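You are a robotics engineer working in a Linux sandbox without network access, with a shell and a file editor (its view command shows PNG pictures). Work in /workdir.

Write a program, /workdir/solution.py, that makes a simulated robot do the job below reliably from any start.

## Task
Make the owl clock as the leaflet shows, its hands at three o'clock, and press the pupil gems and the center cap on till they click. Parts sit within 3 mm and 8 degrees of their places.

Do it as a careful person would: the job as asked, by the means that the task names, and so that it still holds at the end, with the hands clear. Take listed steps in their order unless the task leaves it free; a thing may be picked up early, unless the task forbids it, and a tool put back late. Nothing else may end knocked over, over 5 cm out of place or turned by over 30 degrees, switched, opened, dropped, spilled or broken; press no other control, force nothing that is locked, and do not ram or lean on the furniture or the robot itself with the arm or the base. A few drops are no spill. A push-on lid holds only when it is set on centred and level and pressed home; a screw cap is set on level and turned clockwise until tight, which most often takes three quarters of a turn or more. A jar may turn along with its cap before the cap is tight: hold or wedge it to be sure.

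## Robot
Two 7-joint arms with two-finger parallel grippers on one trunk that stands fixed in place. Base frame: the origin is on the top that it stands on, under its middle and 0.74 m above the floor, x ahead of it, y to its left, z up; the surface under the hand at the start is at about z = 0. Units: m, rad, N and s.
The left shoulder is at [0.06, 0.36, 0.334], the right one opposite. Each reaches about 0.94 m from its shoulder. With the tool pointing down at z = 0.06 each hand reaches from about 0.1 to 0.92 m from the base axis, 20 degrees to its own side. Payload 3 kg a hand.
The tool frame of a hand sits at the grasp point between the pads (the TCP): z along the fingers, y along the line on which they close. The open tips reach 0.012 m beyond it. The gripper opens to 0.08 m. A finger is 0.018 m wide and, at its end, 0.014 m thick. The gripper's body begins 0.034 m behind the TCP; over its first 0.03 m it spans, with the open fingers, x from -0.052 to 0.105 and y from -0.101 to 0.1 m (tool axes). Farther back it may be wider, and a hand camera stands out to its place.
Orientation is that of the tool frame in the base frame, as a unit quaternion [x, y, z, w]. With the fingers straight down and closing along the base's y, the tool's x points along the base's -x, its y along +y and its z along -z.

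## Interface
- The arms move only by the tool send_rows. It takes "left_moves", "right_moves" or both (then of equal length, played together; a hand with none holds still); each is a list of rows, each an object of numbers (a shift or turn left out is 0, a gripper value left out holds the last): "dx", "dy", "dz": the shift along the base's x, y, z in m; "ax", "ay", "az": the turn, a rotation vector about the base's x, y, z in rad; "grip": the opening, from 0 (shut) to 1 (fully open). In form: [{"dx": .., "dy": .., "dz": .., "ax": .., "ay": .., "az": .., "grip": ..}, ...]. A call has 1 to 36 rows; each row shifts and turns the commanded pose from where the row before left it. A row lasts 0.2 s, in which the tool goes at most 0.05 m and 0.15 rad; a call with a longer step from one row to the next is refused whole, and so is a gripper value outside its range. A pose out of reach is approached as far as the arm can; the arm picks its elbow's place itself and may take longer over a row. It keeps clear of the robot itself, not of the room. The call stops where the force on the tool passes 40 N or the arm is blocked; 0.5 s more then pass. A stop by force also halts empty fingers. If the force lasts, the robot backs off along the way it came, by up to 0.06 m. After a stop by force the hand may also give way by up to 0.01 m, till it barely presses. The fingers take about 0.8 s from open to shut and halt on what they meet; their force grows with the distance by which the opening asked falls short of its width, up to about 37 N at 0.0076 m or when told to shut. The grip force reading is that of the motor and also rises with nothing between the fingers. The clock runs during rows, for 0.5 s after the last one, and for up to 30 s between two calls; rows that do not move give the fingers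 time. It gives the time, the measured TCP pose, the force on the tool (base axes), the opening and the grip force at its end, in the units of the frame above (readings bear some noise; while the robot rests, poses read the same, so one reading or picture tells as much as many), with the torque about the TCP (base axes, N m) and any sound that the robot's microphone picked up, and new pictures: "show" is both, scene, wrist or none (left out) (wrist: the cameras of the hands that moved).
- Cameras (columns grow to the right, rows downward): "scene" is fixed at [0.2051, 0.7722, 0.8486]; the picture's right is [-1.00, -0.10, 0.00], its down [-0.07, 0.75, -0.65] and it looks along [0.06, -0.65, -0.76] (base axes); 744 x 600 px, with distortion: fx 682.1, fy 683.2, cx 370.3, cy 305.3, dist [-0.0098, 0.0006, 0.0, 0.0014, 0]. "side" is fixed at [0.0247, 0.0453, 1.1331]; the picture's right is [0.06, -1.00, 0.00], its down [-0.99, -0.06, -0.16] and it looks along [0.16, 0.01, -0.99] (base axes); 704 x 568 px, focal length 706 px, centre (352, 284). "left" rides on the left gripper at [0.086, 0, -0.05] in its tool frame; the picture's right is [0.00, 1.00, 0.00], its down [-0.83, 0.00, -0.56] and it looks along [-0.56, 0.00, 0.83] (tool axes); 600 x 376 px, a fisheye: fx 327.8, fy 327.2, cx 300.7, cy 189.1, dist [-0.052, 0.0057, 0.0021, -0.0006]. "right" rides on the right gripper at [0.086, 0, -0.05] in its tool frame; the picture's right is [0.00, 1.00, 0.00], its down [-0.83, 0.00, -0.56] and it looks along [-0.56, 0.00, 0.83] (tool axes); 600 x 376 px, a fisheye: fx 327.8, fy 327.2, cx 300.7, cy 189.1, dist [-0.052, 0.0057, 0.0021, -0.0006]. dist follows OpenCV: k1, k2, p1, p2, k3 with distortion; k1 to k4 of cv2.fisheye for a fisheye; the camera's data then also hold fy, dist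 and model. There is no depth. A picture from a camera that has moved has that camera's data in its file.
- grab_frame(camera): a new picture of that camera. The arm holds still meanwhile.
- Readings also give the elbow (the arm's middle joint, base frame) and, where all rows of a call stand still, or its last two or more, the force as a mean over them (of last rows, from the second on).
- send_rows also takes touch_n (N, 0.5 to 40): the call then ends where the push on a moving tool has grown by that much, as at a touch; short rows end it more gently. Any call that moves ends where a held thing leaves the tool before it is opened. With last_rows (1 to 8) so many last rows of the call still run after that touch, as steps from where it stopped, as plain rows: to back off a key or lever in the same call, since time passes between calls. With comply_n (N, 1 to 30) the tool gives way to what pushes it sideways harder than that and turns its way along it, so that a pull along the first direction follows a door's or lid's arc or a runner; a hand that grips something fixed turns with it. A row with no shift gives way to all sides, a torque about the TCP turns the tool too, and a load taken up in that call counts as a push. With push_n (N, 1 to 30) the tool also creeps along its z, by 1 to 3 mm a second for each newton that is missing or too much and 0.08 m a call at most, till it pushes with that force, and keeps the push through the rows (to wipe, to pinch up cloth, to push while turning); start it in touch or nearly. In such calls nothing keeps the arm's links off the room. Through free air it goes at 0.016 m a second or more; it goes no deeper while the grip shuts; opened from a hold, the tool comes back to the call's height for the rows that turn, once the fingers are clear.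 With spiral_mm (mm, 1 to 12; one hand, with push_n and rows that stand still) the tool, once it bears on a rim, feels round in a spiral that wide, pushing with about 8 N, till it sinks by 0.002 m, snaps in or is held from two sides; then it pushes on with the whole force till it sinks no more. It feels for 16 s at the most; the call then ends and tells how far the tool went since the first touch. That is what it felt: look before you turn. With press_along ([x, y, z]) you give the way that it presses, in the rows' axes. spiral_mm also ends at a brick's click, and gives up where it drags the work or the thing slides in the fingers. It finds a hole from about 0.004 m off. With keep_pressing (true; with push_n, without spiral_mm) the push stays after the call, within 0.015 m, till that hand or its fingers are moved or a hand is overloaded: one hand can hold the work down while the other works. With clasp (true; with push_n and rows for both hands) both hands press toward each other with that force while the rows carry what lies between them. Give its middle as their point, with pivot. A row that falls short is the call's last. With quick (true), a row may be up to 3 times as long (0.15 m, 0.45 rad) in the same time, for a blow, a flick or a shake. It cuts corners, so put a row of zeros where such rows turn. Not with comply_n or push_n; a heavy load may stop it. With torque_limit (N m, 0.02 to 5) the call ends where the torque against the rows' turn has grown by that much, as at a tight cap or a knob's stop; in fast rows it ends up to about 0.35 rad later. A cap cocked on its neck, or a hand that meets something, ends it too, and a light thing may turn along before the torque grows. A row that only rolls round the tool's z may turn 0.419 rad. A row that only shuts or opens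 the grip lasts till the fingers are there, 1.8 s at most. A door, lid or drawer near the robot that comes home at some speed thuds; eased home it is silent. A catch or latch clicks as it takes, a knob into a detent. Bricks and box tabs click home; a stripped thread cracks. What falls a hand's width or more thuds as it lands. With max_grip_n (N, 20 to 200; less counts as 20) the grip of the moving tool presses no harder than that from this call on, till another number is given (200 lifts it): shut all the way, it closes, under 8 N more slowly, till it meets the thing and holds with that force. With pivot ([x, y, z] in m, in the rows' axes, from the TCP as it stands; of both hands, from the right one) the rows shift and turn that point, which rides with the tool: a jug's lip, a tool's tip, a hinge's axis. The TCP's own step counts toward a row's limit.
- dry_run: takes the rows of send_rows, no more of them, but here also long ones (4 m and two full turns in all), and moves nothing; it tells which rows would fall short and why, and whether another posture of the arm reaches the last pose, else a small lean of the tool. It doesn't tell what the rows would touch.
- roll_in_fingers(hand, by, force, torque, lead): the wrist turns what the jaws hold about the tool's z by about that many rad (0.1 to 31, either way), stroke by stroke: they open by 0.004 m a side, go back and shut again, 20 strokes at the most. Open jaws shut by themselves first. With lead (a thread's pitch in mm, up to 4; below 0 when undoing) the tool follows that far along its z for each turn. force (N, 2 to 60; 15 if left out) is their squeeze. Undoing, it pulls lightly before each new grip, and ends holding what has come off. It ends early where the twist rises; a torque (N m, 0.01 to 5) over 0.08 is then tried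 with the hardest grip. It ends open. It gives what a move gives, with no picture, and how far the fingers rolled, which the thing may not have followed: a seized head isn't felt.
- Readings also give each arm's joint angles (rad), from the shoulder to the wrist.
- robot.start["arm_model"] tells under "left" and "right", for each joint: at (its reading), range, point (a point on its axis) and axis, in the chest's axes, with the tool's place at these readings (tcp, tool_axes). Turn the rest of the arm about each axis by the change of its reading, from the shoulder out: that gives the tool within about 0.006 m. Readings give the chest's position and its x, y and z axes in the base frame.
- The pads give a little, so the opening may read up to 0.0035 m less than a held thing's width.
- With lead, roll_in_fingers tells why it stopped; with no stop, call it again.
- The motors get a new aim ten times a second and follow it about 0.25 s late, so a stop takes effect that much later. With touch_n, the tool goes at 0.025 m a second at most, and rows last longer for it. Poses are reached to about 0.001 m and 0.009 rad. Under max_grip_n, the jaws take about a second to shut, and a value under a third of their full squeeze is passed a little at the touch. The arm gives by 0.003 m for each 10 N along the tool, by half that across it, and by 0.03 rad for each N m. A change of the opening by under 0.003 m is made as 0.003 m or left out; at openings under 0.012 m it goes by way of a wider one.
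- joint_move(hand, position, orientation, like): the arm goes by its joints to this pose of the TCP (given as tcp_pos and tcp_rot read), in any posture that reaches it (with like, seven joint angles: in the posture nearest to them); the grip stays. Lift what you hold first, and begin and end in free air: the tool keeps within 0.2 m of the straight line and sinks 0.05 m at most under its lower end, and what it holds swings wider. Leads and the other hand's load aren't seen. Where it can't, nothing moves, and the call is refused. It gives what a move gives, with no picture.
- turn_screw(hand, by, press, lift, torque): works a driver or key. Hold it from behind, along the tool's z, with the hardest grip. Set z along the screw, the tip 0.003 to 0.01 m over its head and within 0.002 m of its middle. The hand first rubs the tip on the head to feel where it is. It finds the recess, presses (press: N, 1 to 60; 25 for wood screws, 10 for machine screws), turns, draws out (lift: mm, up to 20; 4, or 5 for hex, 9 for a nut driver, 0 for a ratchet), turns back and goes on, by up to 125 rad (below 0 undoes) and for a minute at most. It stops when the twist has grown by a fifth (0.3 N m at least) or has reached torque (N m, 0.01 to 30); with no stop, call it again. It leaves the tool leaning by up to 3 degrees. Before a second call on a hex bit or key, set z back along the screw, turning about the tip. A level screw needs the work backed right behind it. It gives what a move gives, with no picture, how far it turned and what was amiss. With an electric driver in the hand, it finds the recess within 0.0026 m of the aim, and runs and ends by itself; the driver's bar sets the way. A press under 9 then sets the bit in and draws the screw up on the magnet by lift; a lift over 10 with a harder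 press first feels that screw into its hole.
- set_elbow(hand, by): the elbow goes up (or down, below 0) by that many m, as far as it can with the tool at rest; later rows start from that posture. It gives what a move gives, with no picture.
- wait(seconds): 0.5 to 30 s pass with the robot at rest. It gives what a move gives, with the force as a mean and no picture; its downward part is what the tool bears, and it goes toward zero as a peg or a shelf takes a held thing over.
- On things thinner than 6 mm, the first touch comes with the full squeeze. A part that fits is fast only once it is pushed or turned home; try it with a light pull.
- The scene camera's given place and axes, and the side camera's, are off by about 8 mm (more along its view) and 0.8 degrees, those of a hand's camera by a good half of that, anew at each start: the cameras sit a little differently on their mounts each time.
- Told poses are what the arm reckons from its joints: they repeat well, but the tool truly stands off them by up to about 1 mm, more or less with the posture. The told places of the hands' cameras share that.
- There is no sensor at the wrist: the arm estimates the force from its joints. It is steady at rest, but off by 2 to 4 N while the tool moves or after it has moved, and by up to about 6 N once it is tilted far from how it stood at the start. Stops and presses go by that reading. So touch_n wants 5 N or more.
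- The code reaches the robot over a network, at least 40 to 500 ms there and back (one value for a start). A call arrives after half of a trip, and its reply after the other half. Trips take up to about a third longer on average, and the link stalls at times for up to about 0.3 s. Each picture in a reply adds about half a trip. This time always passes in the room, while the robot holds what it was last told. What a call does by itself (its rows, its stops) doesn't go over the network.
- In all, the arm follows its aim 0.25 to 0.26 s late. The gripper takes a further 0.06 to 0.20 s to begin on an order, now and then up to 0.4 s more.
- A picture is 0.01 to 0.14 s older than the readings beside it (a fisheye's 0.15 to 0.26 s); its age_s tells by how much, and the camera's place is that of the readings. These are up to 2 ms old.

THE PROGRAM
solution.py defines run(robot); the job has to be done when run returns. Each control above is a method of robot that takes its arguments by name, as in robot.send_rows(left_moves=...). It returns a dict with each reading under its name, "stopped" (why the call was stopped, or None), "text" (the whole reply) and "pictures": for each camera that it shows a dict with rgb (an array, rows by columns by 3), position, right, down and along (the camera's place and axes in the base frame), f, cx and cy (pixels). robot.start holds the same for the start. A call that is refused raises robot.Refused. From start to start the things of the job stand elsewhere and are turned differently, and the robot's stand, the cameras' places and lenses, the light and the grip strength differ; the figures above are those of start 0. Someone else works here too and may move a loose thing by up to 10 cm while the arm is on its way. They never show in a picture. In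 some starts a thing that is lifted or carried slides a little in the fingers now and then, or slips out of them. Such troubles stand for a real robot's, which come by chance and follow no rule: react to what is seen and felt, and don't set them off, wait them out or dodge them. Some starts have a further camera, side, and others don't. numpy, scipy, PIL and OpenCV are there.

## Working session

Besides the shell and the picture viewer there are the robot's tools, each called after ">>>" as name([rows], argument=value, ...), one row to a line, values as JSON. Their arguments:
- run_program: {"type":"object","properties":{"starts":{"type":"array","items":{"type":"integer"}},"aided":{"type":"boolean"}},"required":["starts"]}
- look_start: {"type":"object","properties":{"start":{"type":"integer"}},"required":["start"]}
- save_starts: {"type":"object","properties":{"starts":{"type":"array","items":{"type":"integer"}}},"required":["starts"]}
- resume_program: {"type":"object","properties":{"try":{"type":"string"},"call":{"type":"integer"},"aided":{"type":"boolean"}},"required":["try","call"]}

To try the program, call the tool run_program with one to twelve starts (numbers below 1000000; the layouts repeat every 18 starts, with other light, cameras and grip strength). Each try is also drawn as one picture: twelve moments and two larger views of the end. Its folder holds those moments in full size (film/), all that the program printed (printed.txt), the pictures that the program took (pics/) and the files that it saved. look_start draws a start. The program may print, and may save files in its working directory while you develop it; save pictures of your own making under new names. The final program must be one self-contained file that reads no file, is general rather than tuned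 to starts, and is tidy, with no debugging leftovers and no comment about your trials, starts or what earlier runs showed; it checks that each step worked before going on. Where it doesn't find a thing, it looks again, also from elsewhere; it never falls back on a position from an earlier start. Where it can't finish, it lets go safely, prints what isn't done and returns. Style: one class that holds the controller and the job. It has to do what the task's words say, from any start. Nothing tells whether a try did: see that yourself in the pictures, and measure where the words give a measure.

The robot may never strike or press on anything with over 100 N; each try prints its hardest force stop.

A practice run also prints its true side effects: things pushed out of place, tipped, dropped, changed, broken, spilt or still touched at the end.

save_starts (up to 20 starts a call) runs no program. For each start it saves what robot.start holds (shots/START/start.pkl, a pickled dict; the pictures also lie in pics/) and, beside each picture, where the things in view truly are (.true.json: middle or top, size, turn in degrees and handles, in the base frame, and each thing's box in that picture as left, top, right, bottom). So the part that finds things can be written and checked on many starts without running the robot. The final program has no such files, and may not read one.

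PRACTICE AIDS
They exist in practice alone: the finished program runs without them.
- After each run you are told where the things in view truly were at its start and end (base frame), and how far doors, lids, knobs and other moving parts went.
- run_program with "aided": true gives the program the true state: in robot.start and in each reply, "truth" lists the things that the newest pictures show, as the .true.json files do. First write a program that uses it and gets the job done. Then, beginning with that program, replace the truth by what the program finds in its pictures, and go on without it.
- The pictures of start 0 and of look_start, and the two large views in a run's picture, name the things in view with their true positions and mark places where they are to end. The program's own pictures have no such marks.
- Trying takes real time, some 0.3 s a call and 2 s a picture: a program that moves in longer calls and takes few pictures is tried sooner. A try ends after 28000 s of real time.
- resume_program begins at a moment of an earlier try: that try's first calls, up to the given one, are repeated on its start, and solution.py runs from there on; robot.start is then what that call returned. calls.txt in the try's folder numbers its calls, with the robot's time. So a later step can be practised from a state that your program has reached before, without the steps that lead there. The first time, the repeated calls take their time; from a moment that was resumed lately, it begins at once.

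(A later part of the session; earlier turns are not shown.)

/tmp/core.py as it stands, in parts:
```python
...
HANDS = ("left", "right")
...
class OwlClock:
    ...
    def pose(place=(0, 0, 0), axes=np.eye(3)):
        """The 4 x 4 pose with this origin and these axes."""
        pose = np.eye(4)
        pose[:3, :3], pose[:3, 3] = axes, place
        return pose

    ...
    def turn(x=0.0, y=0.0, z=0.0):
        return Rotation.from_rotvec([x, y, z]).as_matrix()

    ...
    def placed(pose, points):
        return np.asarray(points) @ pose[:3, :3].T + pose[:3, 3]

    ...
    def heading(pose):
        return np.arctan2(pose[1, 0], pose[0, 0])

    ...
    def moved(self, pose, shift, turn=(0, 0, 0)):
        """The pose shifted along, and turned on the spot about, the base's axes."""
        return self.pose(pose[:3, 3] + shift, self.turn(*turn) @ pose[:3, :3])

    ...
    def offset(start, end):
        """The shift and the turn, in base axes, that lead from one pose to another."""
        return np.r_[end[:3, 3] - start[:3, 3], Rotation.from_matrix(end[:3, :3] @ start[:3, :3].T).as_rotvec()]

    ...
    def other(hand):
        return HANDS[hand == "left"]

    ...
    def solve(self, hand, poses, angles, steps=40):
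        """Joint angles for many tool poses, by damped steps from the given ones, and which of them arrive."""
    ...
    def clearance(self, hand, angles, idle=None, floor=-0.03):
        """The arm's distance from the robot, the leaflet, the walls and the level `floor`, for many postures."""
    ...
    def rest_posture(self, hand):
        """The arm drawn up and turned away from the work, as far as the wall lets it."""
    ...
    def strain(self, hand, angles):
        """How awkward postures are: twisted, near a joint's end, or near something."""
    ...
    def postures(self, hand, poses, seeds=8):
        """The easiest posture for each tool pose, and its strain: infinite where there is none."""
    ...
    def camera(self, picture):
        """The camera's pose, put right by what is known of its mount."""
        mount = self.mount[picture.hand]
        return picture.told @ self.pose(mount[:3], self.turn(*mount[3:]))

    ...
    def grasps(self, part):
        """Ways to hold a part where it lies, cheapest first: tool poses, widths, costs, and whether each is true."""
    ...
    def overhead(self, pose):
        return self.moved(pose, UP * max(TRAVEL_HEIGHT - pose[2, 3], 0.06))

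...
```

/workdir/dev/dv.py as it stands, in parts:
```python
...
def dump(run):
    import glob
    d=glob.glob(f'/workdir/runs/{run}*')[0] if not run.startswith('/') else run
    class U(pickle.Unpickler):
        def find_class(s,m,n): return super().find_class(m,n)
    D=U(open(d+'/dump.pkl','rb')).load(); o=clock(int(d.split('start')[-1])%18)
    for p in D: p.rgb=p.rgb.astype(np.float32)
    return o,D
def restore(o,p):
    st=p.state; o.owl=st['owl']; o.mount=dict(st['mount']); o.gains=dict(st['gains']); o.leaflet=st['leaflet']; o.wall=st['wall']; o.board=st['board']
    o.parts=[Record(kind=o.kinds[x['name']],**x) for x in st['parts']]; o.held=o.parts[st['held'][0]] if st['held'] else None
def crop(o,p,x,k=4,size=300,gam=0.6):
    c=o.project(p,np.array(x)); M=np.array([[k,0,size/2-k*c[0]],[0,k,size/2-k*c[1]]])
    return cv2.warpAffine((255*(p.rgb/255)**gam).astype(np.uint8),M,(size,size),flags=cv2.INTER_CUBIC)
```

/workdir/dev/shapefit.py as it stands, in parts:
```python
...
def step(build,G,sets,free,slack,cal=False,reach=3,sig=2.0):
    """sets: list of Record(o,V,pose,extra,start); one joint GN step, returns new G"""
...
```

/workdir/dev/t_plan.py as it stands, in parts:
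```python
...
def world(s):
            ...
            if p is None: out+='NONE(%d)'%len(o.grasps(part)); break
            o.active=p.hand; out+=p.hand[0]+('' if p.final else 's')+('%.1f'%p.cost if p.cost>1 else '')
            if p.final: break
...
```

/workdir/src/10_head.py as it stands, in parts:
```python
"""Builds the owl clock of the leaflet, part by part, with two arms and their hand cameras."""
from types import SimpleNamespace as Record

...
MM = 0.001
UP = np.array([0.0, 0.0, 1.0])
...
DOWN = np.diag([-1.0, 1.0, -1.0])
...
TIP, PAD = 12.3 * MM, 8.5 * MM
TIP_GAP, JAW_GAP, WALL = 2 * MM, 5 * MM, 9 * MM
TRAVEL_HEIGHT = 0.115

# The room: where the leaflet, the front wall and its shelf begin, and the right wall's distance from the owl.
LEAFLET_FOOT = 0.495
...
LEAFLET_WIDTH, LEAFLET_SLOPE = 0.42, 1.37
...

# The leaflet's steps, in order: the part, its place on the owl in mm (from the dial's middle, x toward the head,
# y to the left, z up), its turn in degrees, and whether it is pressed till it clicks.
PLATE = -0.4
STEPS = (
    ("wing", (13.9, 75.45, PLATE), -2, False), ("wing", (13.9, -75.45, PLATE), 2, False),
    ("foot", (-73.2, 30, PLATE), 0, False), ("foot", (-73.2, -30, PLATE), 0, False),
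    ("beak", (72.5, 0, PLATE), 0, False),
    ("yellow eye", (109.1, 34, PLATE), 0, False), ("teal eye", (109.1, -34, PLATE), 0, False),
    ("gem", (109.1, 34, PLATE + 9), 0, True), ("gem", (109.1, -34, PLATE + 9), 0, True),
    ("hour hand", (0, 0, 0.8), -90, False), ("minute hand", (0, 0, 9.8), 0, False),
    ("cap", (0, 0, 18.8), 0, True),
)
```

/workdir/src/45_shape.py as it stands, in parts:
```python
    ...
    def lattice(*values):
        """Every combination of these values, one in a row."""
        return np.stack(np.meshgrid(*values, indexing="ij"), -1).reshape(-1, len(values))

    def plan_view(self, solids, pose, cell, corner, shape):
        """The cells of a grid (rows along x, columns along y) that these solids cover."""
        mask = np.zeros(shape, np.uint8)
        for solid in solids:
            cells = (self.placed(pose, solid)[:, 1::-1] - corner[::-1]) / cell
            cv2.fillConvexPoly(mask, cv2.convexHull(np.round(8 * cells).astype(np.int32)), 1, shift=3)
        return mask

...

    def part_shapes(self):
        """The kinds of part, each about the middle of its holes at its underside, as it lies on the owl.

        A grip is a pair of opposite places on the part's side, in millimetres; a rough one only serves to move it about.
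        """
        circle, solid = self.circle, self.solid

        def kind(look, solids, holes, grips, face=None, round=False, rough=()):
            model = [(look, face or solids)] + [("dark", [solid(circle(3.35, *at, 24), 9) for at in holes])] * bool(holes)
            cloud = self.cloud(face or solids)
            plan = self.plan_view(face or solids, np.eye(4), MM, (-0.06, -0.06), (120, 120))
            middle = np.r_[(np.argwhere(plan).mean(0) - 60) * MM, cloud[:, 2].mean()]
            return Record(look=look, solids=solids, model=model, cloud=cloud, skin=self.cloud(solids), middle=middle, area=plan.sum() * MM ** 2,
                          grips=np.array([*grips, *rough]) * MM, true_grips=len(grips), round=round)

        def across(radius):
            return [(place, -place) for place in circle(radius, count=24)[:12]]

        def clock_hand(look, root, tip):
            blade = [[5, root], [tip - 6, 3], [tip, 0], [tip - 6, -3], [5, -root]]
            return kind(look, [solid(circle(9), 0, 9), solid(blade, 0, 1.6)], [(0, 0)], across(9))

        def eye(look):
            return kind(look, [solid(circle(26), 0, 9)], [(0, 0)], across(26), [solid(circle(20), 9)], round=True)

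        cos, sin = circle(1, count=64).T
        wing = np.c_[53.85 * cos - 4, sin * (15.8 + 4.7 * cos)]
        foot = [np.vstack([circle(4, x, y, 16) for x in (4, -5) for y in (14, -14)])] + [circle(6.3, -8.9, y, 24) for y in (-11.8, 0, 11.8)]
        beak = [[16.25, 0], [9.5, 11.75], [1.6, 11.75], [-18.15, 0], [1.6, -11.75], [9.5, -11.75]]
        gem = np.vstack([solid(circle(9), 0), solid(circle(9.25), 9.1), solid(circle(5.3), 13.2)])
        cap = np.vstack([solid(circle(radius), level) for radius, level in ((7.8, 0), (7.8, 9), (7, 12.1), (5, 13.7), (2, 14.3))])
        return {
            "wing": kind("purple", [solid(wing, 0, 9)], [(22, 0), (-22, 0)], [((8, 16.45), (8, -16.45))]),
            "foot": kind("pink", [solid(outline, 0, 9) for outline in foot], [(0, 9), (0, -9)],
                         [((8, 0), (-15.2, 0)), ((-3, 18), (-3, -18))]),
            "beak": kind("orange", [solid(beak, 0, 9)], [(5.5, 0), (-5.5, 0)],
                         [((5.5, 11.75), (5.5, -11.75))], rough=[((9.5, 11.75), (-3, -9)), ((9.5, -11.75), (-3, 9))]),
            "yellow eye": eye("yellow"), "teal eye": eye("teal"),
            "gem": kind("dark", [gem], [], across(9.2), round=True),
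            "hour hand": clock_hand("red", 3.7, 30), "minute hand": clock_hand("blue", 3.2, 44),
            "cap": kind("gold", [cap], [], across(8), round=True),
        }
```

View /tmp/v/a.png

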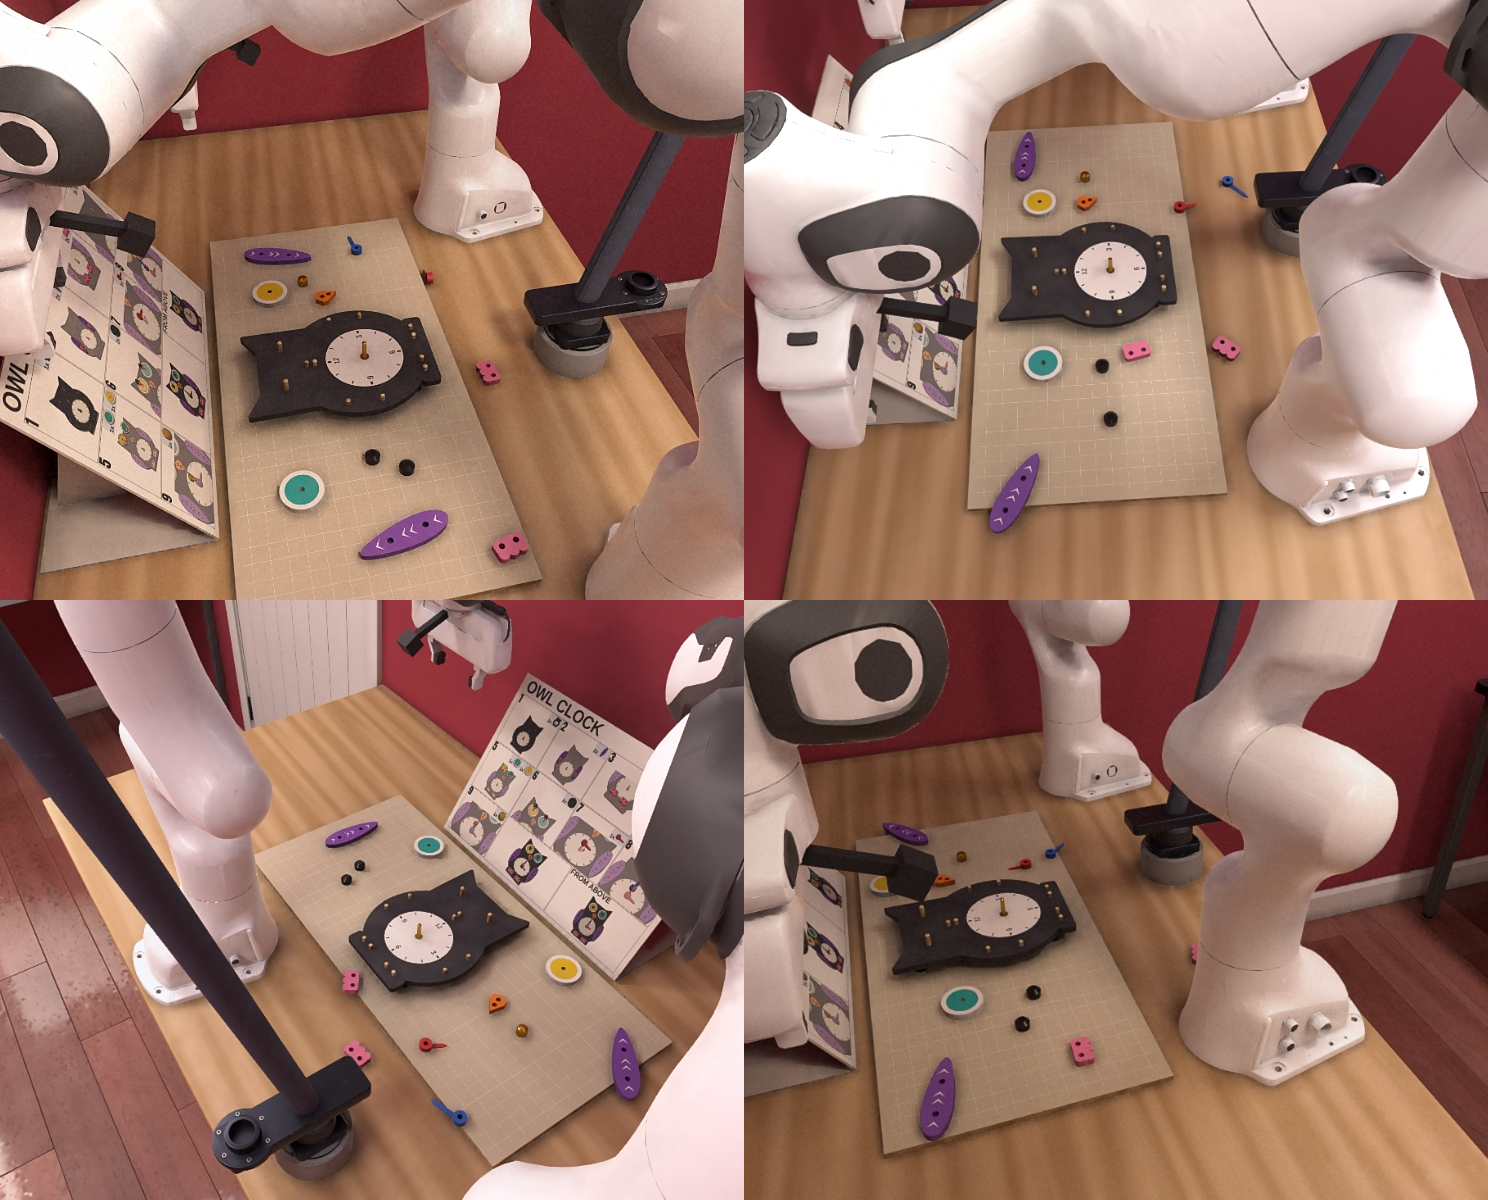

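```bash
cd /workdir && sed -i 's/X\[2,3\]=o.level(np.array(t\[.centre.\]))/X[2,3]=0.009*(t["centre"][2]>0.01)/' dev/t_plan.py && cat > /tmp/t1.py <<'EOF'
import sys; sys.path.insert(0,'/workdir/dev')
from t_plan import *
for s,name,x in ((1,'foot',0.127),(1,'hour hand',0.153),(15,'foot',0.047)):
    o=world(s); part=min([p for p in o.parts if p.name==name],key=lambda p:abs(p.pose[0,3]-x))
    G=o.grasps(part); print(s,name,part.pose[:3,3],np.degrees(o.heading(part.pose)),len(G))
    for hand in HANDS:
        P=np.array([g.pose for g in G]); low,st=o.postures(hand,P,16)
        high,arr=o.solve(hand,np.array([o.overhead(p) for p in P]),low,15); sh=o.strain(hand,high)
        cl=o.clearance(hand,low,o.rest_posture(o.other(hand)))
        for k in np.argsort(st)[:5]: print('  ',hand,'g%.1f'%G[k].cost,'z',P[k][:3,2],'x',P[k][:3,0],'strain %.1f high %.1f'%(st[k],sh[k]),arr[k],'clear %.3f'%cl[k])
EOF
python3 /tmp/t1.py
```

```text
1 foot [0.12 0.02 0.  ] -175.00000000000003 21
   left g0.0 z [ 0.  0. -1.] x [-0.09  1.    0.  ] strain inf high inf True clear -0.049
   left g0.0 z [ 0.  0. -1.] x [-1.   -0.09  0.  ] strain inf high inf True clear -0.035
   left g0.0 z [ 0.  0. -1.] x [1.   0.09 0.  ] strain inf high 1.3 True clear 0.015
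   left g0.0 z [ 0.  0. -1.] x [ 0.09 -1.    0.  ] strain inf high inf True clear -0.049
   left g1.2 z [-0.15 -0.01 -0.99] x [-0.99 -0.09  0.15] strain inf high inf True clear -0.040
   right g0.0 z [ 0.  0. -1.] x [-0.09  1.    0.  ] strain inf high inf True clear -0.049
   right g0.0 z [ 0.  0. -1.] x [-1.   -0.09  0.  ] strain inf high inf True clear -0.035
   right g0.0 z [ 0.  0. -1.] x [1.   0.09 0.  ] strain inf high 2.5 True clear 0.007
   right g0.0 z [ 0.  0. -1.] x [ 0.09 -1.    0.  ] strain inf high inf True clear -0.049
   right g1.2 z [-0.15 -0.01 -0.99] x [-0.99 -0.09  0.15] strain inf high inf True clear -0.040
1 hour hand [ 0.15 -0.18  0.01] -95.0 1
   left g3.6 z [ 0.64 -0.08 -0.76] x [ 0.76 -0.05  0.64] strain 3.0 high 2.8 True clear 0.018
   right g3.6 z [ 0.64 -0.08 -0.76] x [ 0.76 -0.05  0.64] strain 4.4 high inf True clear 0.018
15 foot [0.04 0.22 0.  ] 159.0 28
   left g0.0 z [ 0.  0. -1.] x [0.36 0.93 0.  ] strain inf high inf False clear -0.023
   left g0.0 z [ 0.  0. -1.] x [-0.93  0.36  0.  ] strain inf high inf False clear 0.002
   left g0.0 z [ 0.  0. -1.] x [ 0.93 -0.36  0.  ] strain inf high inf False clear -0.019
   left g0.0 z [ 0.  0. -1.] x [-0.36 -0.93  0.  ] strain inf high inf False clear 0.003
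   left g1.2 z [ 0.05  0.14 -0.99] x [-0.35 -0.92 -0.15] strain inf high inf False clear 0.013
   right g0.0 z [ 0.  0. -1.] x [0.36 0.93 0.  ] strain inf high inf True clear -0.023
   right g0.0 z [ 0.  0. -1.] x [-0.93  0.36  0.  ] strain inf high inf True clear -0.019
   right g0.0 z [ 0.  0. -1.] x [ 0.93 -0.36  0.  ] strain inf high inf True clear -0.019
   right g0.0 z [ 0.  0. -1.] x [-0.36 -0.93  0.  ] strain inf high inf True clear 0.003
   right g1.2 z [ 0.05  0.14 -0.99] x [-0.35 -0.92 -0.15] strain inf high 2.5 True clear 0.013
```

```bash
cd /workdir && grep -v "REPLY send_rows None" runs/008_start3/log.txt | sed -n '/^ 200 /,/^ 300 /p' | cut -c1-170 | head -90; grep -n "thing\|slid\|slip" runs/008_start3/*.txt | grep -v log.txt | head; ls runs/008_start3
```

```text
 200 #146   fit pick pink [36] s0.97 n141 [-0.   0.6  0. ] [0.1 0.  0.6]
 202 #148  PICK foot[166.5 -71.6   8.9] h69 l0 -> True
 207 #152    fit follow_hold pink [37] s0.96 n139 [ 0. -0. -0.] [-0.  -0.1  0. ]
 207 #152    fit follow_hold pink [37] s0.99 n144 [ 0.7 -0.1 -0.3] [-0.  -0.   0.1]
 207 #152   FOLLOW_HOLD pic37 -> 0.0
 207 #152   fit put_on owl [37] s0.92 n537 [-0.3 -0.1  0.1] [0.  0.  0.1]
 210 #155    fit follow_hold pink [38] s0.77 n111 [ 0. -0.  0.] [ 0. -0. -0.]
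 210 #155    fit follow_hold pink [38] s0.86 n127 [ 1.1 -0.1 -0.2] [ 0.1  0.2 -0.1]
 210 #155   FOLLOW_HOLD pic38 -> 0.0
 210 #155   fit put_on owl [37, 38] s0.93 n1015 [-0.   0.1  0. ] [ 0.  0. -0.]
 211 #156   send l True {'touch_n': 12} z63.5 [-0.9  0.5 -0. ] [-0.   0.2  0.3] F [-1.3  1.   1.5] w22.0
 212 #157   send l True {'touch_n': 12} z58.6 [ 0.6 -0.4  0.1] [ 0.   0.2 -0.3] F [-0.2  0.3  0.5] w22.0
 212 #158   REPLY send_rows stopped in row 3 (left hand): the force on the tool changed by as much as was asked; the commanded pose now lies on the row's line, as far alo
 213 #158   send l False {'touch_n': 10} z55.0 [ 0.5 -0.3  8.7] [ 0.   0.2 -0.3] F [-1.1 -0.3  0.9] w22.0
 216 #162    fit follow_hold pink [39] s0.97 n141 [ 0. -0. -0.] [-0.  -0.2  0. ]
 216 #162    fit follow_hold pink [39] s0.97 n143 [ 0.6 -0.1 -0.2] [-0.1 -0.2  0. ]
 216 #162   FOLLOW_HOLD pic39 -> 0.0
 216 #162   fit put_on owl [39] s0.92 n531 [-0.1 -0.   0.1] [-0.  0.  0.]
 218 #165    fit follow_hold pink [40] s0.63 n92 [ 0. -0.  0.] [ 0.  -0.3 -0. ]
 218 #165    fit follow_hold pink [40] s0.85 n127 [ 1.4 -0.1 -0.4] [ 0.  -0.  -0.1]
 218 #165   FOLLOW_HOLD pic40 -> 0.0014507778551557618
 218 #165   fit put_on owl [39, 40] s0.93 n1018 [ 0.1 -0.1  0.1] [-0.   0.1  0. ]
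 220 #166   send l True {'touch_n': 12} z63.1 [-0.8 -0.2 -0.2] [ 0.  -0.   0.2] F [-0.6  1.2  0.3] w22.0
 220 #167   send l True {'touch_n': 12} z58.2 [ 0.8 -0.4 -0.1] [ 0.1  0.1 -0.2] F [-1.7  0.3  1. ] w22.0
 220 #168   REPLY send_rows stopped in row 5 (left hand): the force on the tool changed by as much as was asked; the commanded pose now lies on the row's line, as far alo
 222 #168   send l False {'touch_n': 10} z48.1 [ 0.4 -0.   2. ] [ 0.1  0.1 -0.2] F [-1.   0.9  3.4] w22.0
 223 #169   send l True 0.4149999999999998 z48.1 [-0.1  0.   0. ] [0. 0. 0.] F [-0.7 -0.2  1. ] w33.0
 225 #170  PUT_ON plan(left final=True cost 2.1 g0.0 w23 z[0.0, 0.0, -1.0] yaw159>90 put[213.  10.  48.]) -> True
 226 #172   fit seated owl [41] s0.93 n483 [-0.1  0.4 -0.3] [-0.   0.  -0.2]
 226 #172   fit seated pink [41] s0.78 n140 [ 0.2 -0.1  0.7] [-0.3  0.6 -0.1]
 226 #172  SEATED foot[216.5   9.4  34.2] h-0 l0 -> True
 226 #172 DO_STEP foot -> True
 245 #183   RECOGNISE -> fit s0.95 True
 245 #183   fit keep_track owl [43] s0.80 n221 [ 0.1 -0.5 -0.4] [-0.1 -0.1  0.2]
 245 #183  INSPECT foot[256.9 208.5   8.9] h-136 l0 -> True
 245 #183  PLAN foot[256.9 208.5   8.9] h-136 l0 -> plan(right final=True cost 1.4 g0.5 w36 z[-0.0, 0.0, -1.0] yaw44>180 put[213. -51.  48.])
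 249 #185   send r True 0.5750000000000003 z114.6 [ 0.3  0.1 -0.4] [-0.   0.2  0.1] F [ 1.   0.8 -1. ] w46.1
 251 #188   fit pick pink [44] s0.98 n166 [ 0.3 -0.3 -0.1] [-0.   0.  -0.2]
 253 #189   send r True {'touch_n': 12} z49.1 [-0.7 -0.2  0.6] [ 0.1  0.1 -0.1] F [0.6 0.1 0.8] w46.1
 254 #191   fit pick pink [44, 45] s0.98 n344 [-0.1  0.2  0.2] [ 0.  0. -0.]
 256 #192   send r True {'touch_n': 12} z23.1 [-0.5 -0.4 -0.1] [ 0.1 -0.3  0.1] F [ 0.7  0.2 -0.3] w46.1
 257 #194   fit pick pink [44, 45, 46] s0.99 n534 [-0.1  0.   0.3] [0.1 0.1 0. ]
 257 #194   fit pick pink [46] s0.98 n188 [-0.1  0.1  0. ] [0.1 0.1 0.1]
 259 #195   send r True 0.0 z23.3 [-0.5 -0.4  0.1] [ 0.1 -0.3  0.1] F [ 0.7  0.1 -0.3] w34.6
 260 #197   fit pick pink [47] s1.00 n146 [-0.1  0.6 -0. ] [-0.1  0.2  1.8]
 262 #199  PICK foot[256.8 208.5   8.6] h-136 l0 -> True
 269 #203    fit follow_hold pink [48] s0.02 n3 [-0. -0. -0.] [-0.  0.  0.]
 269 #203    fit follow_hold pink [48] s1.00 n151 [-2.   0.   5.5] [ 0.1 -1.2  0.5]
 269 #203   FOLLOW_HOLD pic48 -> 0.005842969177846189
 269 #203   fit put_on owl [48] s0.90 n322 [-0.3  0.6 -0.5] [-0.   0.  -0.1]
 271 #206    fit follow_hold pink [49] s1.00 n153 [ 0. -0.  0.] [-0.   0.1  0. ]
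 271 #206    fit follow_hold pink [49] s0.99 n150 [ 0.5 -0.  -0. ] [0.  0.3 0.2]
 271 #206   FOLLOW_HOLD pic49 -> 0.0
 271 #206   fit put_on owl [48, 49] s0.87 n634 [ 0.1  0.  -0.5] [-0.  0.  0.]
 273 #207   send r True {'touch_n': 12} z68.8 [-0.2 -0.  -0.2] [-0.3  0.1  0.1] F [ 1.  -0.5  1. ] w34.2
 274 #208   send r True {'touch_n': 12} z64.1 [0.9 0.1 0.1] [-0.3  0.1  0.1] F [0.4 0.3 0.7] w34.2
 274 #209   REPLY send_rows stopped in row 5 (right hand): the force on the tool changed by as much as was asked; the commanded pose now lies on the row's line, as far al
 275 #209   send r False {'touch_n': 10} z53.5 [-0.3  0.2  1.7] [ 0.3 -0.5 -0. ] F [ 1.  -1.3 -0.8] w34.2
 276 #210   send r True 0.5750000000000003 z53.4 [ 0.   0.  -0.1] [-0.   0.1  0. ] F [ 1.1 -1.4 -0.9] w46.1
 278 #211  PUT_ON plan(right final=True cost 1.4 g0.5 w36 z[-0.0, 0.0, -1.0] yaw44>180 put[213. -51.  48.]) -> True
 279 #213   fit seated owl [50] s0.99 n271 [-0.2 -0.3 -0.2] [ 0.  0. -0.]
 279 #213   fit seated pink [50] s0.86 n149 [0.1 0.2 0.3] [ 0.6  0.7 -0.5]
 279 #213  SEATED foot[215.8 -49.6  33.3] h-0 l1 -> True
 279 #213 DO_STEP foot -> True
 290 #220   RECOGNISE -> fit s0.95 True
 290 #220   fit keep_track owl [52] s0.93 n399 [-0.4  0.6 -0.3] [0.  0.1 0.1]
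 290 #220  INSPECT beak[ 318.3 -170.4    8.8] h20 l0 -> True
 290 #220  PLAN beak[ 318.3 -170.4    8.8] h20 l0 -> plan(left final=True cost 0.9 g0.5 w24 z[0.0, -0.0, -1.0] yaw20>-0 put[367. -20.  48.])
 302 #225   send l True 0.4187500000000002 z114.9 [-0.2 -0.4 -0.1] [-0.  -0.1  0.2] F [-0.3  0.2  0.6] w33.0
 304 #228   fit pick orange [53] s0.97 n141 [-0.3 -0.4  0.2] [ 0.  -0.   0.3]
 306 #229   send l True {'touch_n': 12} z47.7 [-0.7 -0.5 -0.6] [ 0.1  0.  -0.1] F [-0.2  0.   0.5] w33.0
 307 #231   fit pick orange [53, 54] s0.95 n298 [-0.2 -0.1  0.3] [ 0.  -0.   0.4]
 309 #232   send l True {'touch_n': 12} z23.2 [0.4 0.1 0.1] [ 0.1 -0.1  0.1] F [-0.8  0.6  0.9] w33.0
 310 #234   fit pick orange [53, 54, 55] s0.93 n456 [-0.2  0.1  0.6] [ 0.  -0.1  0.3]
 310 #234   fit pick orange [55] s0.88 n155 [-0.1  0.2  0. ] [-0.  -0.   0.1]
 311 #235   send l True 0.0 z23.2 [0.4 0.3 0.1] [ 0.1 -0.1  0.1] F [-0.8  0.6  0.8] w23.2
 312 #237   fit pick orange [56] s0.95 n130 [-0.5  0.1  0. ] [-0.1 -0.2 -0. ]
 315 #239  PICK beak[ 319.1 -170.5    8.2] h20 l0 -> True
 319 #243    fit follow_hold orange [57] s0.97 n133 [-0. -0. -0.] [ 0.  -0.1  0. ]
 319 #243    fit follow_hold orange [57] s0.97 n133 [ 0.1 -0.  -0.2] [ 0.1 -0.   0.1]
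 319 #243   FOLLOW_HOLD pic57 -> 0.0
 319 #243   fit put_on owl [57] s0.96 n437 [0.4 0.1 0. ] [-0.  -0.1 -0.2]
 321 #246    fit follow_hold orange [58] s0.99 n136 [-0. -0. -0.] [ 0.  -0.1 -0. ]
 321 #246    fit follow_hold orange [58] s0.98 n134 [-0.1 -0.1 -0.1] [-0.1 -0.2 -0. ]
 321 #246   FOLLOW_HOLD pic58 -> 0.0
 321 #246   fit put_on owl [57, 58] s0.96 n809 [ 0.2 -0.1 -0.1] [-0.  -0.1 -0. ]
 322 #247   send l True {'touch_n': 12} z64.7 [-0.2  0.1  0.4] [-0.2 -0.3 -0. ] F [-1.  0.  1.] w23.2
 323 #248   send l True {'touch_n': 12} z59.5 [ 0.2 -0.2  0.2] [-0.2 -0.3 -0. ] F [-1.   0.5  0.1] w23.2
 325 #249   send l True {'touch_n': 10} z48.4 [ 0.4 -0.2  1.3] [ 0.2  0.3 -0. ] F [-1.1  1.3  4.2] w23.2
 326 #250   send l True 0.4187500000000002 z48.3 [ 0.4 -0.2  1.2] [ 0.4  0.3 -0. ] F [-0.9  0.4 -0.2] w33.3
calls.txt
dump.pkl
film
film.png
log.txt
pics
printed.txt
solution.py
```

```bash
cd /workdir && sed -n 155,160p runs/008_start3/calls.txt | cut -c1-200; cp solution.py /tmp/solution_keep.py; cat > solution.py <<'EOF'
import numpy as np
def run(robot):
    s=robot.start; print(s['left_tcp_pos'])
    r=robot.send_rows(left_moves=[{}]*2,push_n=10,spiral_mm=3,press_along=[0,0,-1])
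    print(r['text'][:1500]); print([k for k in r if not k.startswith(('left','right'))])
    r=robot.wait(seconds=0.5); print(r['left_tcp_pos'],r['left_ft_force'])
    r=robot.send_rows(left_moves=[{'grip':0.42}]); print(r['left_tcp_pos'],r['left_ft_force'])
    for k in range(3):
        r=robot.send_rows(left_moves=[{'dz':0.01}]); print(r['left_tcp_pos'],r['left_ft_force'])
EOF
```

```text
155 209.6 s grab_frame
156 210.7 s send_rows
157 211.5 s send_rows
158 212.7 s send_rows
159 213.7 s send_rows
160 214.7 s send_rows
```

>>> resume_program(try="008_start3", call=158, aided=true)

```text
start 3: the program ran to its end; ended at 236 s after 6 calls; force stops 0; side effects: none; picture: runs/009_start3/film.png
truly, at the start (base frame, m): owl clock body middle [0.325, -0.02, 0.036], turned -90.0 degrees; owl wing middle [0.288, 0.295, 0.014], turned 133.0 degrees; yellow eye disc middle [0.395, -0.177, 0.014], turned -85.0 degrees; owl foot middle [0.166, -0.074, 0.014], turned -21.0 degrees; owl wing middle [0.422, -0.324, 0.014], turned -171.0 degrees; teal eye disc middle [0.442, 0.173, 0.014], turned 99.0 degrees; owl foot middle [0.261, 0.211, 0.014], turned 134.0 degrees; owl beak middle [0.319, -0.171, 0.014], turned -70.0 degrees; hour hand middle [0.223, -0.14, 0.014], turned -108.0 degrees; minute hand middle [0.245, -0.309, 0.014], turned -13.0 degrees; pupil gem middle [0.29, 0.121, 0.016], turned -76.0 degrees; pupil gem middle [0.31, 0.18, 0.016], turned -90.0 degrees; center cap middle [0.375, -0.234, 0.016], turned 45.0 degrees; owl clock leaflet middle [0.599, 0.059, 0.133], turned -90.0 degrees; beige project board middle [0.325, -0.02, 0.005], turned -90.0 degrees
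truly, at the end (base frame, m): owl clock body middle [0.324, -0.02, 0.035], turned -90.0 degrees; owl wing middle [0.299, 0.055, 0.038], turned -92.0 degrees; yellow eye disc middle [0.395, -0.177, 0.014], turned -85.0 degrees; owl foot middle [0.212, 0.009, 0.038], turned -90.0 degrees; owl wing middle [0.299, -0.095, 0.038], turned -88.0 degrees; teal eye disc middle [0.442, 0.173, 0.014], turned 99.0 degrees; owl foot middle [0.261, 0.211, 0.014], turned 134.0 degrees; owl beak middle [0.319, -0.171, 0.014], turned -70.0 degrees; hour hand middle [0.223, -0.14, 0.014], turned -108.0 degrees; minute hand middle [0.245, -0.309, 0.014], turned -13.0 degrees; pupil gem middle [0.29, 0.121, 0.016], turned -76.0 degrees; pupil gem middle [0.31, 0.18, 0.016], turned -90.0 degrees; center cap middle [0.375, -0.234, 0.016], turned 45.0 degrees; beige project board middle [0.325, -0.02, 0.005], turned -90.0 degrees; owl clock leaflet middle [0.599, 0.059, 0.133], turned -90.0 degrees
[0.214, 0.0091, 0.0549]
time_s: 230.3
left_tcp_pos: [0.2121, 0.0087, 0.0464]
left_tcp_rot: [0.71, -0.705, -0.002, -0.002]
left_ft_force: [5.7, 1.2, 6.2]
left_mean force: [-1.09, 0.6, 7.89]
left_wrist_torque: [-0.05, -0.03, -0.03]
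left_opening: 0.022
left_grasp_force: 43.2
left_joint angles: [0.635, 0.279, 0.396, 2.717, -0.578, 0.201, -3.121]
left_elbow: [0.1698, 0.239, 0.6171]
right_tcp_pos: [0.3931, -0.5002, 0.3497]
right_tcp_rot: [-0.552, 0.834, 0.0, -0.001]
right_ft_force: [0.7, -0.2, -1.1]
right_mean force: [0.71, -0.08, -0.99]
right_wrist_torque: [-0.15, -0.02, -0.11]
right_opening: 0.043
right_grasp_force: 0.0
right_joint angles: [-0.408, -0.599, 0.01, 2.599, 0.005, 1.141, -1.573]
right_elbow: [-0.041, -0.3151, 0.6421]
left joints allow a turn about the tool's z of: [0.873, -6.283]
the left tool went since the first touch: [-0.0019, -0.0005, -0.0016]
chest position: [0.0, 0.0, 0.3341]
chest axes: [[1.0, 0.0, 0.0001], [0.0, 1.0, 0.0], [-0.0001, 0.0, 1.0]]
['stopped', 'text', 'time_s', 'the left tool went since the first touch', 'chest position', 'chest axes', 'truth', 'pictures']
[0.212, 0.0087, 0.0464] [5.2, 1.9, 7.5]
[0.2118, 0.0087, 0.0463] [0.2, 1.2, 0.1]
[0.2102, 0.0096, 0.0546] [-1.0, 0.4, -1.0]
[0.2101, 0.0094, 0.0645] [-1.0, -0.1, -1.8]
[0.2098, 0.0096, 0.0739] [-0.7, 0.9, -0.2]
```

```bash
cd /workdir
python3 - <<'EOF'
import re
p='/workdir/src/45_shape.py'; s=open(p).read()
i=s.index('    def part_shapes(self):')
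s=s[:i]+'''    def part_shapes(self):
        """The kinds of part, each about the middle of its holes at its underside, as it lies on the owl.

        A grip is a pair of opposite places on the part's side, in millimetres; a rough one only serves to move it about,
        as does the one across its faces.
        """
        circle, solid = self.circle, self.solid

        def kind(look, solids, holes, grips, face=None, round=False, rough=()):
            model = [(look, face or solids)] + [("dark", [solid(circle(3.35, *at, 24), 9) for at in holes])] * bool(holes)
            cloud = self.cloud(face or solids)
            plan = self.plan_view(face or solids, np.eye(4), MM, (-0.06, -0.06), (120, 120))
            middle = np.r_[(np.argwhere(plan).mean(0) - 60) * MM, cloud[:, 2].mean()]
            walls = [[np.linspace([*place, 0.5], [*place, 8.5], 10) for place in grip] for grip in (*grips, *rough)]
            walls += [[np.linspace([0, -4, level], [0, 4, level], 10) for level in (0, 9)]] * bool(holes)
            return Record(look=look, solids=solids, model=model, cloud=cloud, skin=self.cloud(solids), middle=middle,
                          area=plan.sum() * MM ** 2, walls=np.array(walls) * MM, true_grips=len(grips), round=round)

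        def across(radii, x=0):
            return list(zip(circle(radii, x, count=24)[:12], circle(radii, x, count=24)[12:]))

        def clock_hand(look, root, tip):
            blade = [[5, root], [tip - 6, 3], [tip, 0], [tip - 6, -3], [5, -root]]
            return kind(look, [solid(circle(9), 0, 9), solid(blade, 0, 1.6)], [(0, 0)], across(9))

        def eye(look):
            return kind(look, [solid(circle(26), 0, 9)], [(0, 0)], across(26), [solid(circle(20), 9)], round=True)

        cos, sin = circle(1, count=64).T
        wing = np.c_[53.85 * cos - 4, sin * (15.8 + 4.7 * cos)]
        foot = [np.vstack([circle(4, x, y, 16) for x in (4, -5) for y in (14, -14)])] + [circle(6.3, -8.9, y, 24) for y in (-11.8, 0, 11.8)]
        askew = [((-3.6 + x, y), (-3.6 - x, -y)) for x, side in ((14, 5), (13, 13), (7, 18)) for y in (side, -side)]
        beak = [[16.25, 0], [9.5, 11.75], [1.6, 11.75], [-18.15, 0], [1.6, -11.75], [9.5, -11.75]]
        gem = np.vstack([solid(circle(radius), level) for radius, level in ((8.8, 0), (9.2, 8.7), (5, 13.1))])
        cap = np.vstack([solid(circle(radius), level) for radius, level in ((7.8, 0), (7.8, 8.8), (7, 12.2), (4.8, 13.5), (2, 14.4))])
        return {
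            "wing": kind("purple", [solid(wing, 0, 9)], [(22, 0), (-22, 0)], [((8, 16.45), (8, -16.45))]),
            "foot": kind("pink", [solid(outline, 0, 9) for outline in foot], [(0, 9), (0, -9)],
                         [((8, 0), (-15.2, 0)), ((-3, 18), (-3, -18))], rough=askew),
            "beak": kind("orange", [solid(beak, 0, 9)], [(5.5, 0), (-5.5, 0)],
                         [((5.5, 11.75), (5.5, -11.75))], rough=[((9.5, 11.75), (-3, -9)), ((9.5, -11.75), (-3, 9))]),
            "yellow eye": eye("yellow"), "teal eye": eye("teal"),
            "hour hand": clock_hand("red", 3.7, 30), "minute hand": clock_hand("blue", 3.2, 44),
            "cap": kind("gold", [cap], [], across(8), round=True),
            "gem": kind("dark", [gem], [], across(9.2), round=True),
        }
'''
s=s.replace('''        def across(radii, x=0):
            return list(zip(circle(radii, x, count=24)[:12], circle(radii, x, count=24)[12:]))
''','''        def across(radius):
            return [(place, -place) for place in circle(radius, count=24)[:12]]
''')
open(p,'w').write(s)
EOF
cat > src/80_plan.py <<'EOF'

    # ------------------------------------------------------------------ choosing a grasp

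    def seat(self, step):
        """Where a step's part belongs, in the owl's frame."""
        return self.pose(np.array(step.place) * MM, self.turn(z=np.radians(step.turn)))

    @staticmethod
    def stances(heading, pitch, roll=0.0):
        """Tool poses at the origin, fingers down, turned by these angles; a pitch above 0 lifts the camera."""
        angles = np.column_stack(np.broadcast_arrays(heading, roll, pitch))
        poses = np.tile(np.eye(4), (len(angles), 1, 1))
        poses[:, :3, :3] = Rotation.from_euler("ZXY", angles).as_matrix() @ DOWN
        return poses

    def terrain(self, middle, but=None, cell=MM, half=0.18):
        """A map of the heights round a place, with all that is known but one part."""
        corner, shape = middle[:2] - half, (round(2 * half / cell),) * 2
        x, y = np.mgrid[:shape[0], :shape[1]] * cell + corner[:, None, None]
        heights = np.where((y > self.leaflet[0]) & (y < self.leaflet[1]), np.maximum(x - LEAFLET_FOOT, 0) * LEAFLET_SLOPE, 0)
        things = [(self.board.solids, self.board.pose)] + [(solids, self.owl) for _, solids in (self.body[0], *self.body[-2:])]
        for solids, pose in things + [(part.kind.solids, part.pose) for part in self.parts if part is not but]:
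            for solid in solids:
                heights = np.maximum(heights, self.plan_view([solid], pose, cell, corner, shape) * self.placed(pose, solid)[:, 2].max())
        return Record(corner=corner, cell=cell, heights=heights.astype(np.float32))

    def headroom(self, terrain, poses, points, margin):
        """For each pose, the least height of these points over all that lies within a margin of them."""
        size = 2 * round(margin / terrain.cell) + 1
        heights = cv2.dilate(terrain.heights, cv2.getStructuringElement(cv2.MORPH_ELLIPSE, (size, size)))
        points = points @ poses[:, :3, :3].transpose(0, 2, 1) + poses[:, None, :3, 3]
        cells = np.clip(np.round((points[..., :2] - terrain.corner) / terrain.cell).astype(int), 0, len(heights) - 1)
        return (points[..., 2] - heights[cells[..., 0], cells[..., 1]]).min(1)

    def gripper_room(self, terrain, poses, widths):
        """How far the gripper could sink from each pose, with its fingers round a part of that width."""
        across = [-9, -4.5, 0, 4.5, 9]
        finger = np.vstack([self.lattice(across, [-3, 1, 5, 9, 12], [TIP / MM]), self.lattice(across, [-3, 8, 18], [-10]),
                            self.lattice([-11, 0, 11], [0, 14, 27], [-32])]) * MM
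        fingers = finger + (np.reshape(widths, (-1, 1, 1)) / 2 + JAW_GAP) * np.array([0, 1, 0])
        body = np.vstack([self.lattice(np.linspace(-32, 32, 5), np.linspace(-101, 101, 14), [-34]),
                          self.lattice([-52], [-40, -20, 0, 20, 40], [-55]), self.lattice([72, 88, 105], [-20, 0, 20], [-36])]) * MM
        return np.minimum(self.headroom(terrain, poses, np.concatenate([fingers, fingers * [1, -1, 1]], 1), 2 * MM),
                          self.headroom(terrain, poses, body, 7 * MM) - 4 * MM)

    def grasps(self, part):
        """Ways to hold a part where it lies, cheapest first; an exact one holds it truly enough to set it on its seat."""
        kind = part.kind
        walls = self.placed(part.pose, np.concatenate([kind.walls, kind.walls[:, ::-1]]))
        levellings, slides = [0] if part.flat else [0, 0.35, 0.7], np.array([0, 4, -4, 7, -7]) * MM
        grip, pitch, levelling, slide = self.lattice(range(len(walls)), PITCHES, levellings, slides).T
        walls = walls[grip.astype(int)]
        span = walls[:, 1, 0] - walls[:, 0, 0]
        widths = np.linalg.norm(span, axis=1)
        slant, heading = np.arcsin(np.clip(span[:, 2] / widths, -1, 1)), np.arctan2(-span[:, 0], span[:, 1])
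        poses = self.stances(heading, pitch, slant * (1 - levelling))
        corner = np.c_[np.sign(pitch) * -PAD * np.minimum(np.abs(pitch) / 0.8, 1) + slide, 0 * pitch, np.full(len(grip), TIP)]
        depth = np.maximum(WALL / 2 - TIP_GAP - PAD * np.abs(np.sin(pitch)) * (1 - np.abs(pitch)), 0.6 * WALL * np.sin(self.lean(part.pose)))
        poses[:, :3, 3] = walls.mean((1, 2)) - UP * depth[:, None] - np.einsum("nij,nj->ni", poses[:, :3, :3], corner)
        poses[:, 2, 3] += np.maximum(0.8 * TIP_GAP - self.gripper_room(self.terrain(part.pose[:3, 3], part), poses, widths), 0)

        def local(points):
            return (points - poses[:, None, :3, 3]) @ poses[:, :3, :3]

        pad = local(walls.reshape(len(grip), -1, 3))
        held = ((np.abs(pad[..., 0]) < PAD) & (pad[..., 2] < TIP - MM)).reshape(len(grip), 2, -1).mean(2).min(1)
        skin = np.abs(local(self.placed(part.pose, kind.skin)) - [0, 0, TIP - 0.03])
        fouled = ((skin[..., 0] < PAD + 1.2 * MM) & (skin[..., 2] < 0.0305) & (skin[..., 1] > widths[:, None] / 2 + 3.5 * MM)).any(1)
        true = grip % len(kind.walls) < kind.true_grips
        costs = 1.5 * np.abs(pitch) + 150 * np.abs(slide) + 5 * np.maximum(0.7 - held, 0) + np.abs(slant) * (1 + 4 * levelling) + ~true
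        costs[fouled | (held < 0.35) | (np.abs(slant) > 0.7)] = np.inf
        choices = len(slides) * len(levellings)
        best = costs.reshape(-1, choices).argmin(1) + np.arange(0, len(grip), choices)
        best = best[np.argsort(costs[best])][:np.isfinite(costs[best]).sum()]
        exact = true & (np.abs(pitch) < 0.31) & (np.abs(slide) < 5 * MM) & part.flat
        return [Record(pose=poses[k], width=widths[k], cost=costs[k], exact=exact[k],
                       hold=np.linalg.inv(poses[k]) @ self.moved(part.pose, (0, 0, 0), -slant[k] * levelling[k] * self.turn(z=heading[k])[:, 0]))
                for k in best]

    def ways(self, hand, options):
        """The options (each with a tool pose and a cost) that an arm can come straight down to, easiest first."""
        if not options:
            return []
        poses = np.array([option.pose for option in options])
        low, strain = self.postures(hand, poses)
        poses[:, 2, 3] = np.maximum(poses[:, 2, 3] + 0.06, TRAVEL_HEIGHT)
        high, arrived = self.solve(hand, poses, low, 15)
        strain = np.where(arrived, np.maximum(strain, self.strain(hand, high)), np.inf)
        ways = [Record(**vars(option), hand=hand, above=high[k], total=option.cost + strain[k] + self.setbacks(hand, option.pose))
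                for k, option in enumerate(options) if np.isfinite(strain[k])]
        return sorted(ways, key=lambda way: way.total)

    def seatings(self, part, grasp, step):
        """Tool poses that set a part, held so, on its seat."""
        seat = self.owl @ self.seat(step)
        poses = np.array([seat @ self.pose(axes=self.turn(z=turn)) @ np.linalg.inv(grasp.hold) for turn in (HEADINGS if part.kind.round else [0])])
        room = self.gripper_room(self.terrain(seat[:3, 3], part), poses, grasp.width)
        return [Record(pose=pose, cost=0.1 * (1 + pose[0, 0])) for pose in poses[room > 0.2 * TIP_GAP]]

    def clearings(self, part):
        """A few roomy places on the board, in easy reach, where the part can be laid down, with their maps."""
        terrain = self.terrain(self.board.pose[:3, 3], part, 4 * MM, 0.36)
        room = cv2.distanceTransform((np.abs(terrain.heights - self.board.pose[2, 3]) < MM).astype(np.uint8), cv2.DIST_L2, 5) * 4 * MM
        x, y = np.mgrid[:len(room), :len(room)] * 4 * MM + terrain.corner[:, None, None]
        reach = np.linalg.norm(part.kind.skin, axis=1).max()
        worth, places = np.minimum(room, reach + 0.035) - 0.15 * np.abs(x - 0.33) - 0.04 * np.abs(y), []
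        for _ in range(2):
            at = np.unravel_index(worth.argmax(), worth.shape)
            places.append(np.array([x[at], y[at], self.board.pose[2, 3]]))
            worth[np.hypot(x - x[at], y - y[at]) < 0.08] = -1
        return [(place, self.terrain(place, part)) for place in places]

    def layings(self, part, grasp, step, clearings):
        """Tool poses that lay a part, held so, on the board: face up if it can be, and turned much as on the owl."""
        heading, pitch = self.lattice(HEADINGS, PITCHES).T
        poses = self.stances(heading, pitch)
        lying = poses @ grasp.hold
        lean = np.arccos(np.clip(lying[:, 2, 2], -1, 1))
        askew = np.abs(np.angle(np.exp(1j * (np.arctan2(lying[:, 1, 0], lying[:, 0, 0]) - self.heading(self.owl @ self.seat(step))))))
        costs = 3 * lean + 5 * (lean > 0.9) + 0.3 * np.abs(pitch) + 0.2 * askew * (not part.kind.round) + 0.1 * (1 + poses[:, 0, 0])
        lowest = (part.kind.skin @ lying[:, 2, :3].T).min(0) + lying[:, 2, 3]
        options = []
        for place, terrain in clearings:
            poses[:, :3, 3] = place - np.c_[lying[:, :2, 3], lowest]
            drop = -np.minimum(self.gripper_room(terrain, poses, grasp.width) - 0.3 * TIP_GAP,
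                               self.headroom(terrain, poses @ grasp.hold, part.kind.skin, 8 * MM))
            options += [Record(pose=self.moved(poses[k], UP * drop[k]), cost=costs[k] + 200 * drop[k]) for k in np.flatnonzero(drop < 7 * MM)]
        return sorted(options, key=lambda option: option.cost)[:16]

    def plan(self, part, step, detour):
        """The easiest grasp that takes the part to its seat or, at the cost `detour`, to a better place on the board."""
        grasps, clearings, best, least = self.grasps(part), self.clearings(part), None, np.inf
        for batch in (grasps[first:first + 24] for first in range(0, len(grasps), 24)):
            picks = [way for hand in HANDS if batch[0].cost < least for way in self.ways(hand, batch)]
            for pick in sorted(picks, key=lambda pick: pick.total + 0.3 * (pick.hand != self.active))[:8]:
                for final in (True, False)[not pick.exact:]:
                    cost = pick.total + 0.3 * (pick.hand != self.active) + detour * (not final)
                    if cost + 0.15 < least:
                        options = self.seatings(part, pick, step) if final else self.layings(part, pick, step, clearings)
                        cost += min((way.total for way in self.ways(pick.hand, options)), default=np.inf)
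                        if cost < least:
                            best, least = Record(**vars(pick), final=final), cost
        return best

    def setbacks(self, hand, pose):
        """An added cost for poses like those that this arm failed to reach."""
        return 3 * sum(arm == hand and np.linalg.norm(self.offset(failed, pose) * [1, 1, 1, 0.15, 0.15, 0.15]) < 0.04
                       for arm, failed in self.failures)
EOF
python3 - <<'EOF'
p='/workdir/src/10_head.py'; s=open(p).read()
i=s.index("# The leaflet's steps")
s=s[:i]+'''# The leaflet's steps, in order: the part, its place on the owl in mm (from the dial's middle, x toward the head,
# y to the left, z up), its turn in degrees, the top of its pegs, and whether it is pressed till it clicks.
PLATE = -0.4
Step = namedtuple("Step", "name place turn peg click", defaults=(0, 8.3, False))
STEPS = (
    Step("wing", (13.9, 75.45, PLATE), -2), Step("wing", (13.9, -75.45, PLATE), 2),
    Step("foot", (-73.2, 30, PLATE)), Step("foot", (-73.2, -30, PLATE)),
    Step("beak", (72.5, 0, PLATE)),
    Step("yellow eye", (109.1, 34, PLATE), peg=17.3), Step("teal eye", (109.1, -34, PLATE), peg=17.3),
    Step("gem", (109.1, 34, PLATE + 9), peg=17.3, click=True), Step("gem", (109.1, -34, PLATE + 9), peg=17.3, click=True),
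    Step("hour hand", (0, 0, 0.8), -90, 28), Step("minute hand", (0, 0, 9.8), 0, 28),
    Step("cap", (0, 0, 18.8), peg=28, click=True),
)
'''
s=s.replace('from types import','from collections import namedtuple\nfrom types import')
s=s.replace('TRAVEL_HEIGHT = 0.115\n','TRAVEL_HEIGHT = 0.115\nHEADINGS, PITCHES = np.arange(16) * np.pi / 8, (-0.3, -0.15, 0, 0.15, 0.3, 0.5, 0.7)\n')
open(p,'w').write(s)
p='/workdir/dev/t_plan.py'; s=open(p).read()
i=s.index("            o.active=p.hand")
s=s[:i]+'''            o.active=p.hand; out+=p.hand[0]+('' if p.final else 's')+('%.1f'%p.total if p.total>1 else '')
            if p.final: break
            X=o.ways(p.hand,o.layings(part,p,step,o.clearings(part)))[0].pose@p.hold
            if o.lean(X)<0.9: part.pose=o.pose([*X[:2,3],0.009],o.turn(z=o.heading(X))); part.flat=True; out+='>'
            else: part.pose=X; out+='(side)>'
        part.pose=goal; part.fitted=True
    print(s,'%.0fs'%(time.time()-t0),out,flush=True)
'''
open(p,'w').write(s)
EOF
python3 dev/t_plan.py 1 9 12 15 17 5
```

```text
1 7s  wing:r wing:l foot:NONE(74) foot:r2.7 beak:l yell:l teal:l gem:r gem:r hour:NONE(1) minu:l1.4 cap:l
9 6s  wing:l wing:l foot:r foot:r3.5 beak:r yell:r teal:r gem:r gem:r hour:l minu:l3.3 cap:l
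12 11s  wing:l3.3 wing:l foot:r1.4 foot:r3.5 beak:r yell:r teal:l gem:l2.3 gem:r2.0 hour:r minu:r2.0 cap:r
15 8s  wing:l1.1 wing:l foot:rs4.4>r foot:r3.4 beak:r yell:r teal:r gem:r gem:r hour:l minu:l cap:l
17 9s  wing:ls1.9>l wing:l foot:r1.7 foot:r2.8 beak:r yell:r teal:r gem:r gem:r hour:l minu:ls2.8>l cap:l
5 9s  wing:r wing:l foot:r2.7 foot:r3.9 beak:r yell:r teal:r gem:r gem:r1.1 hour:l minu:ls>l cap:l
```

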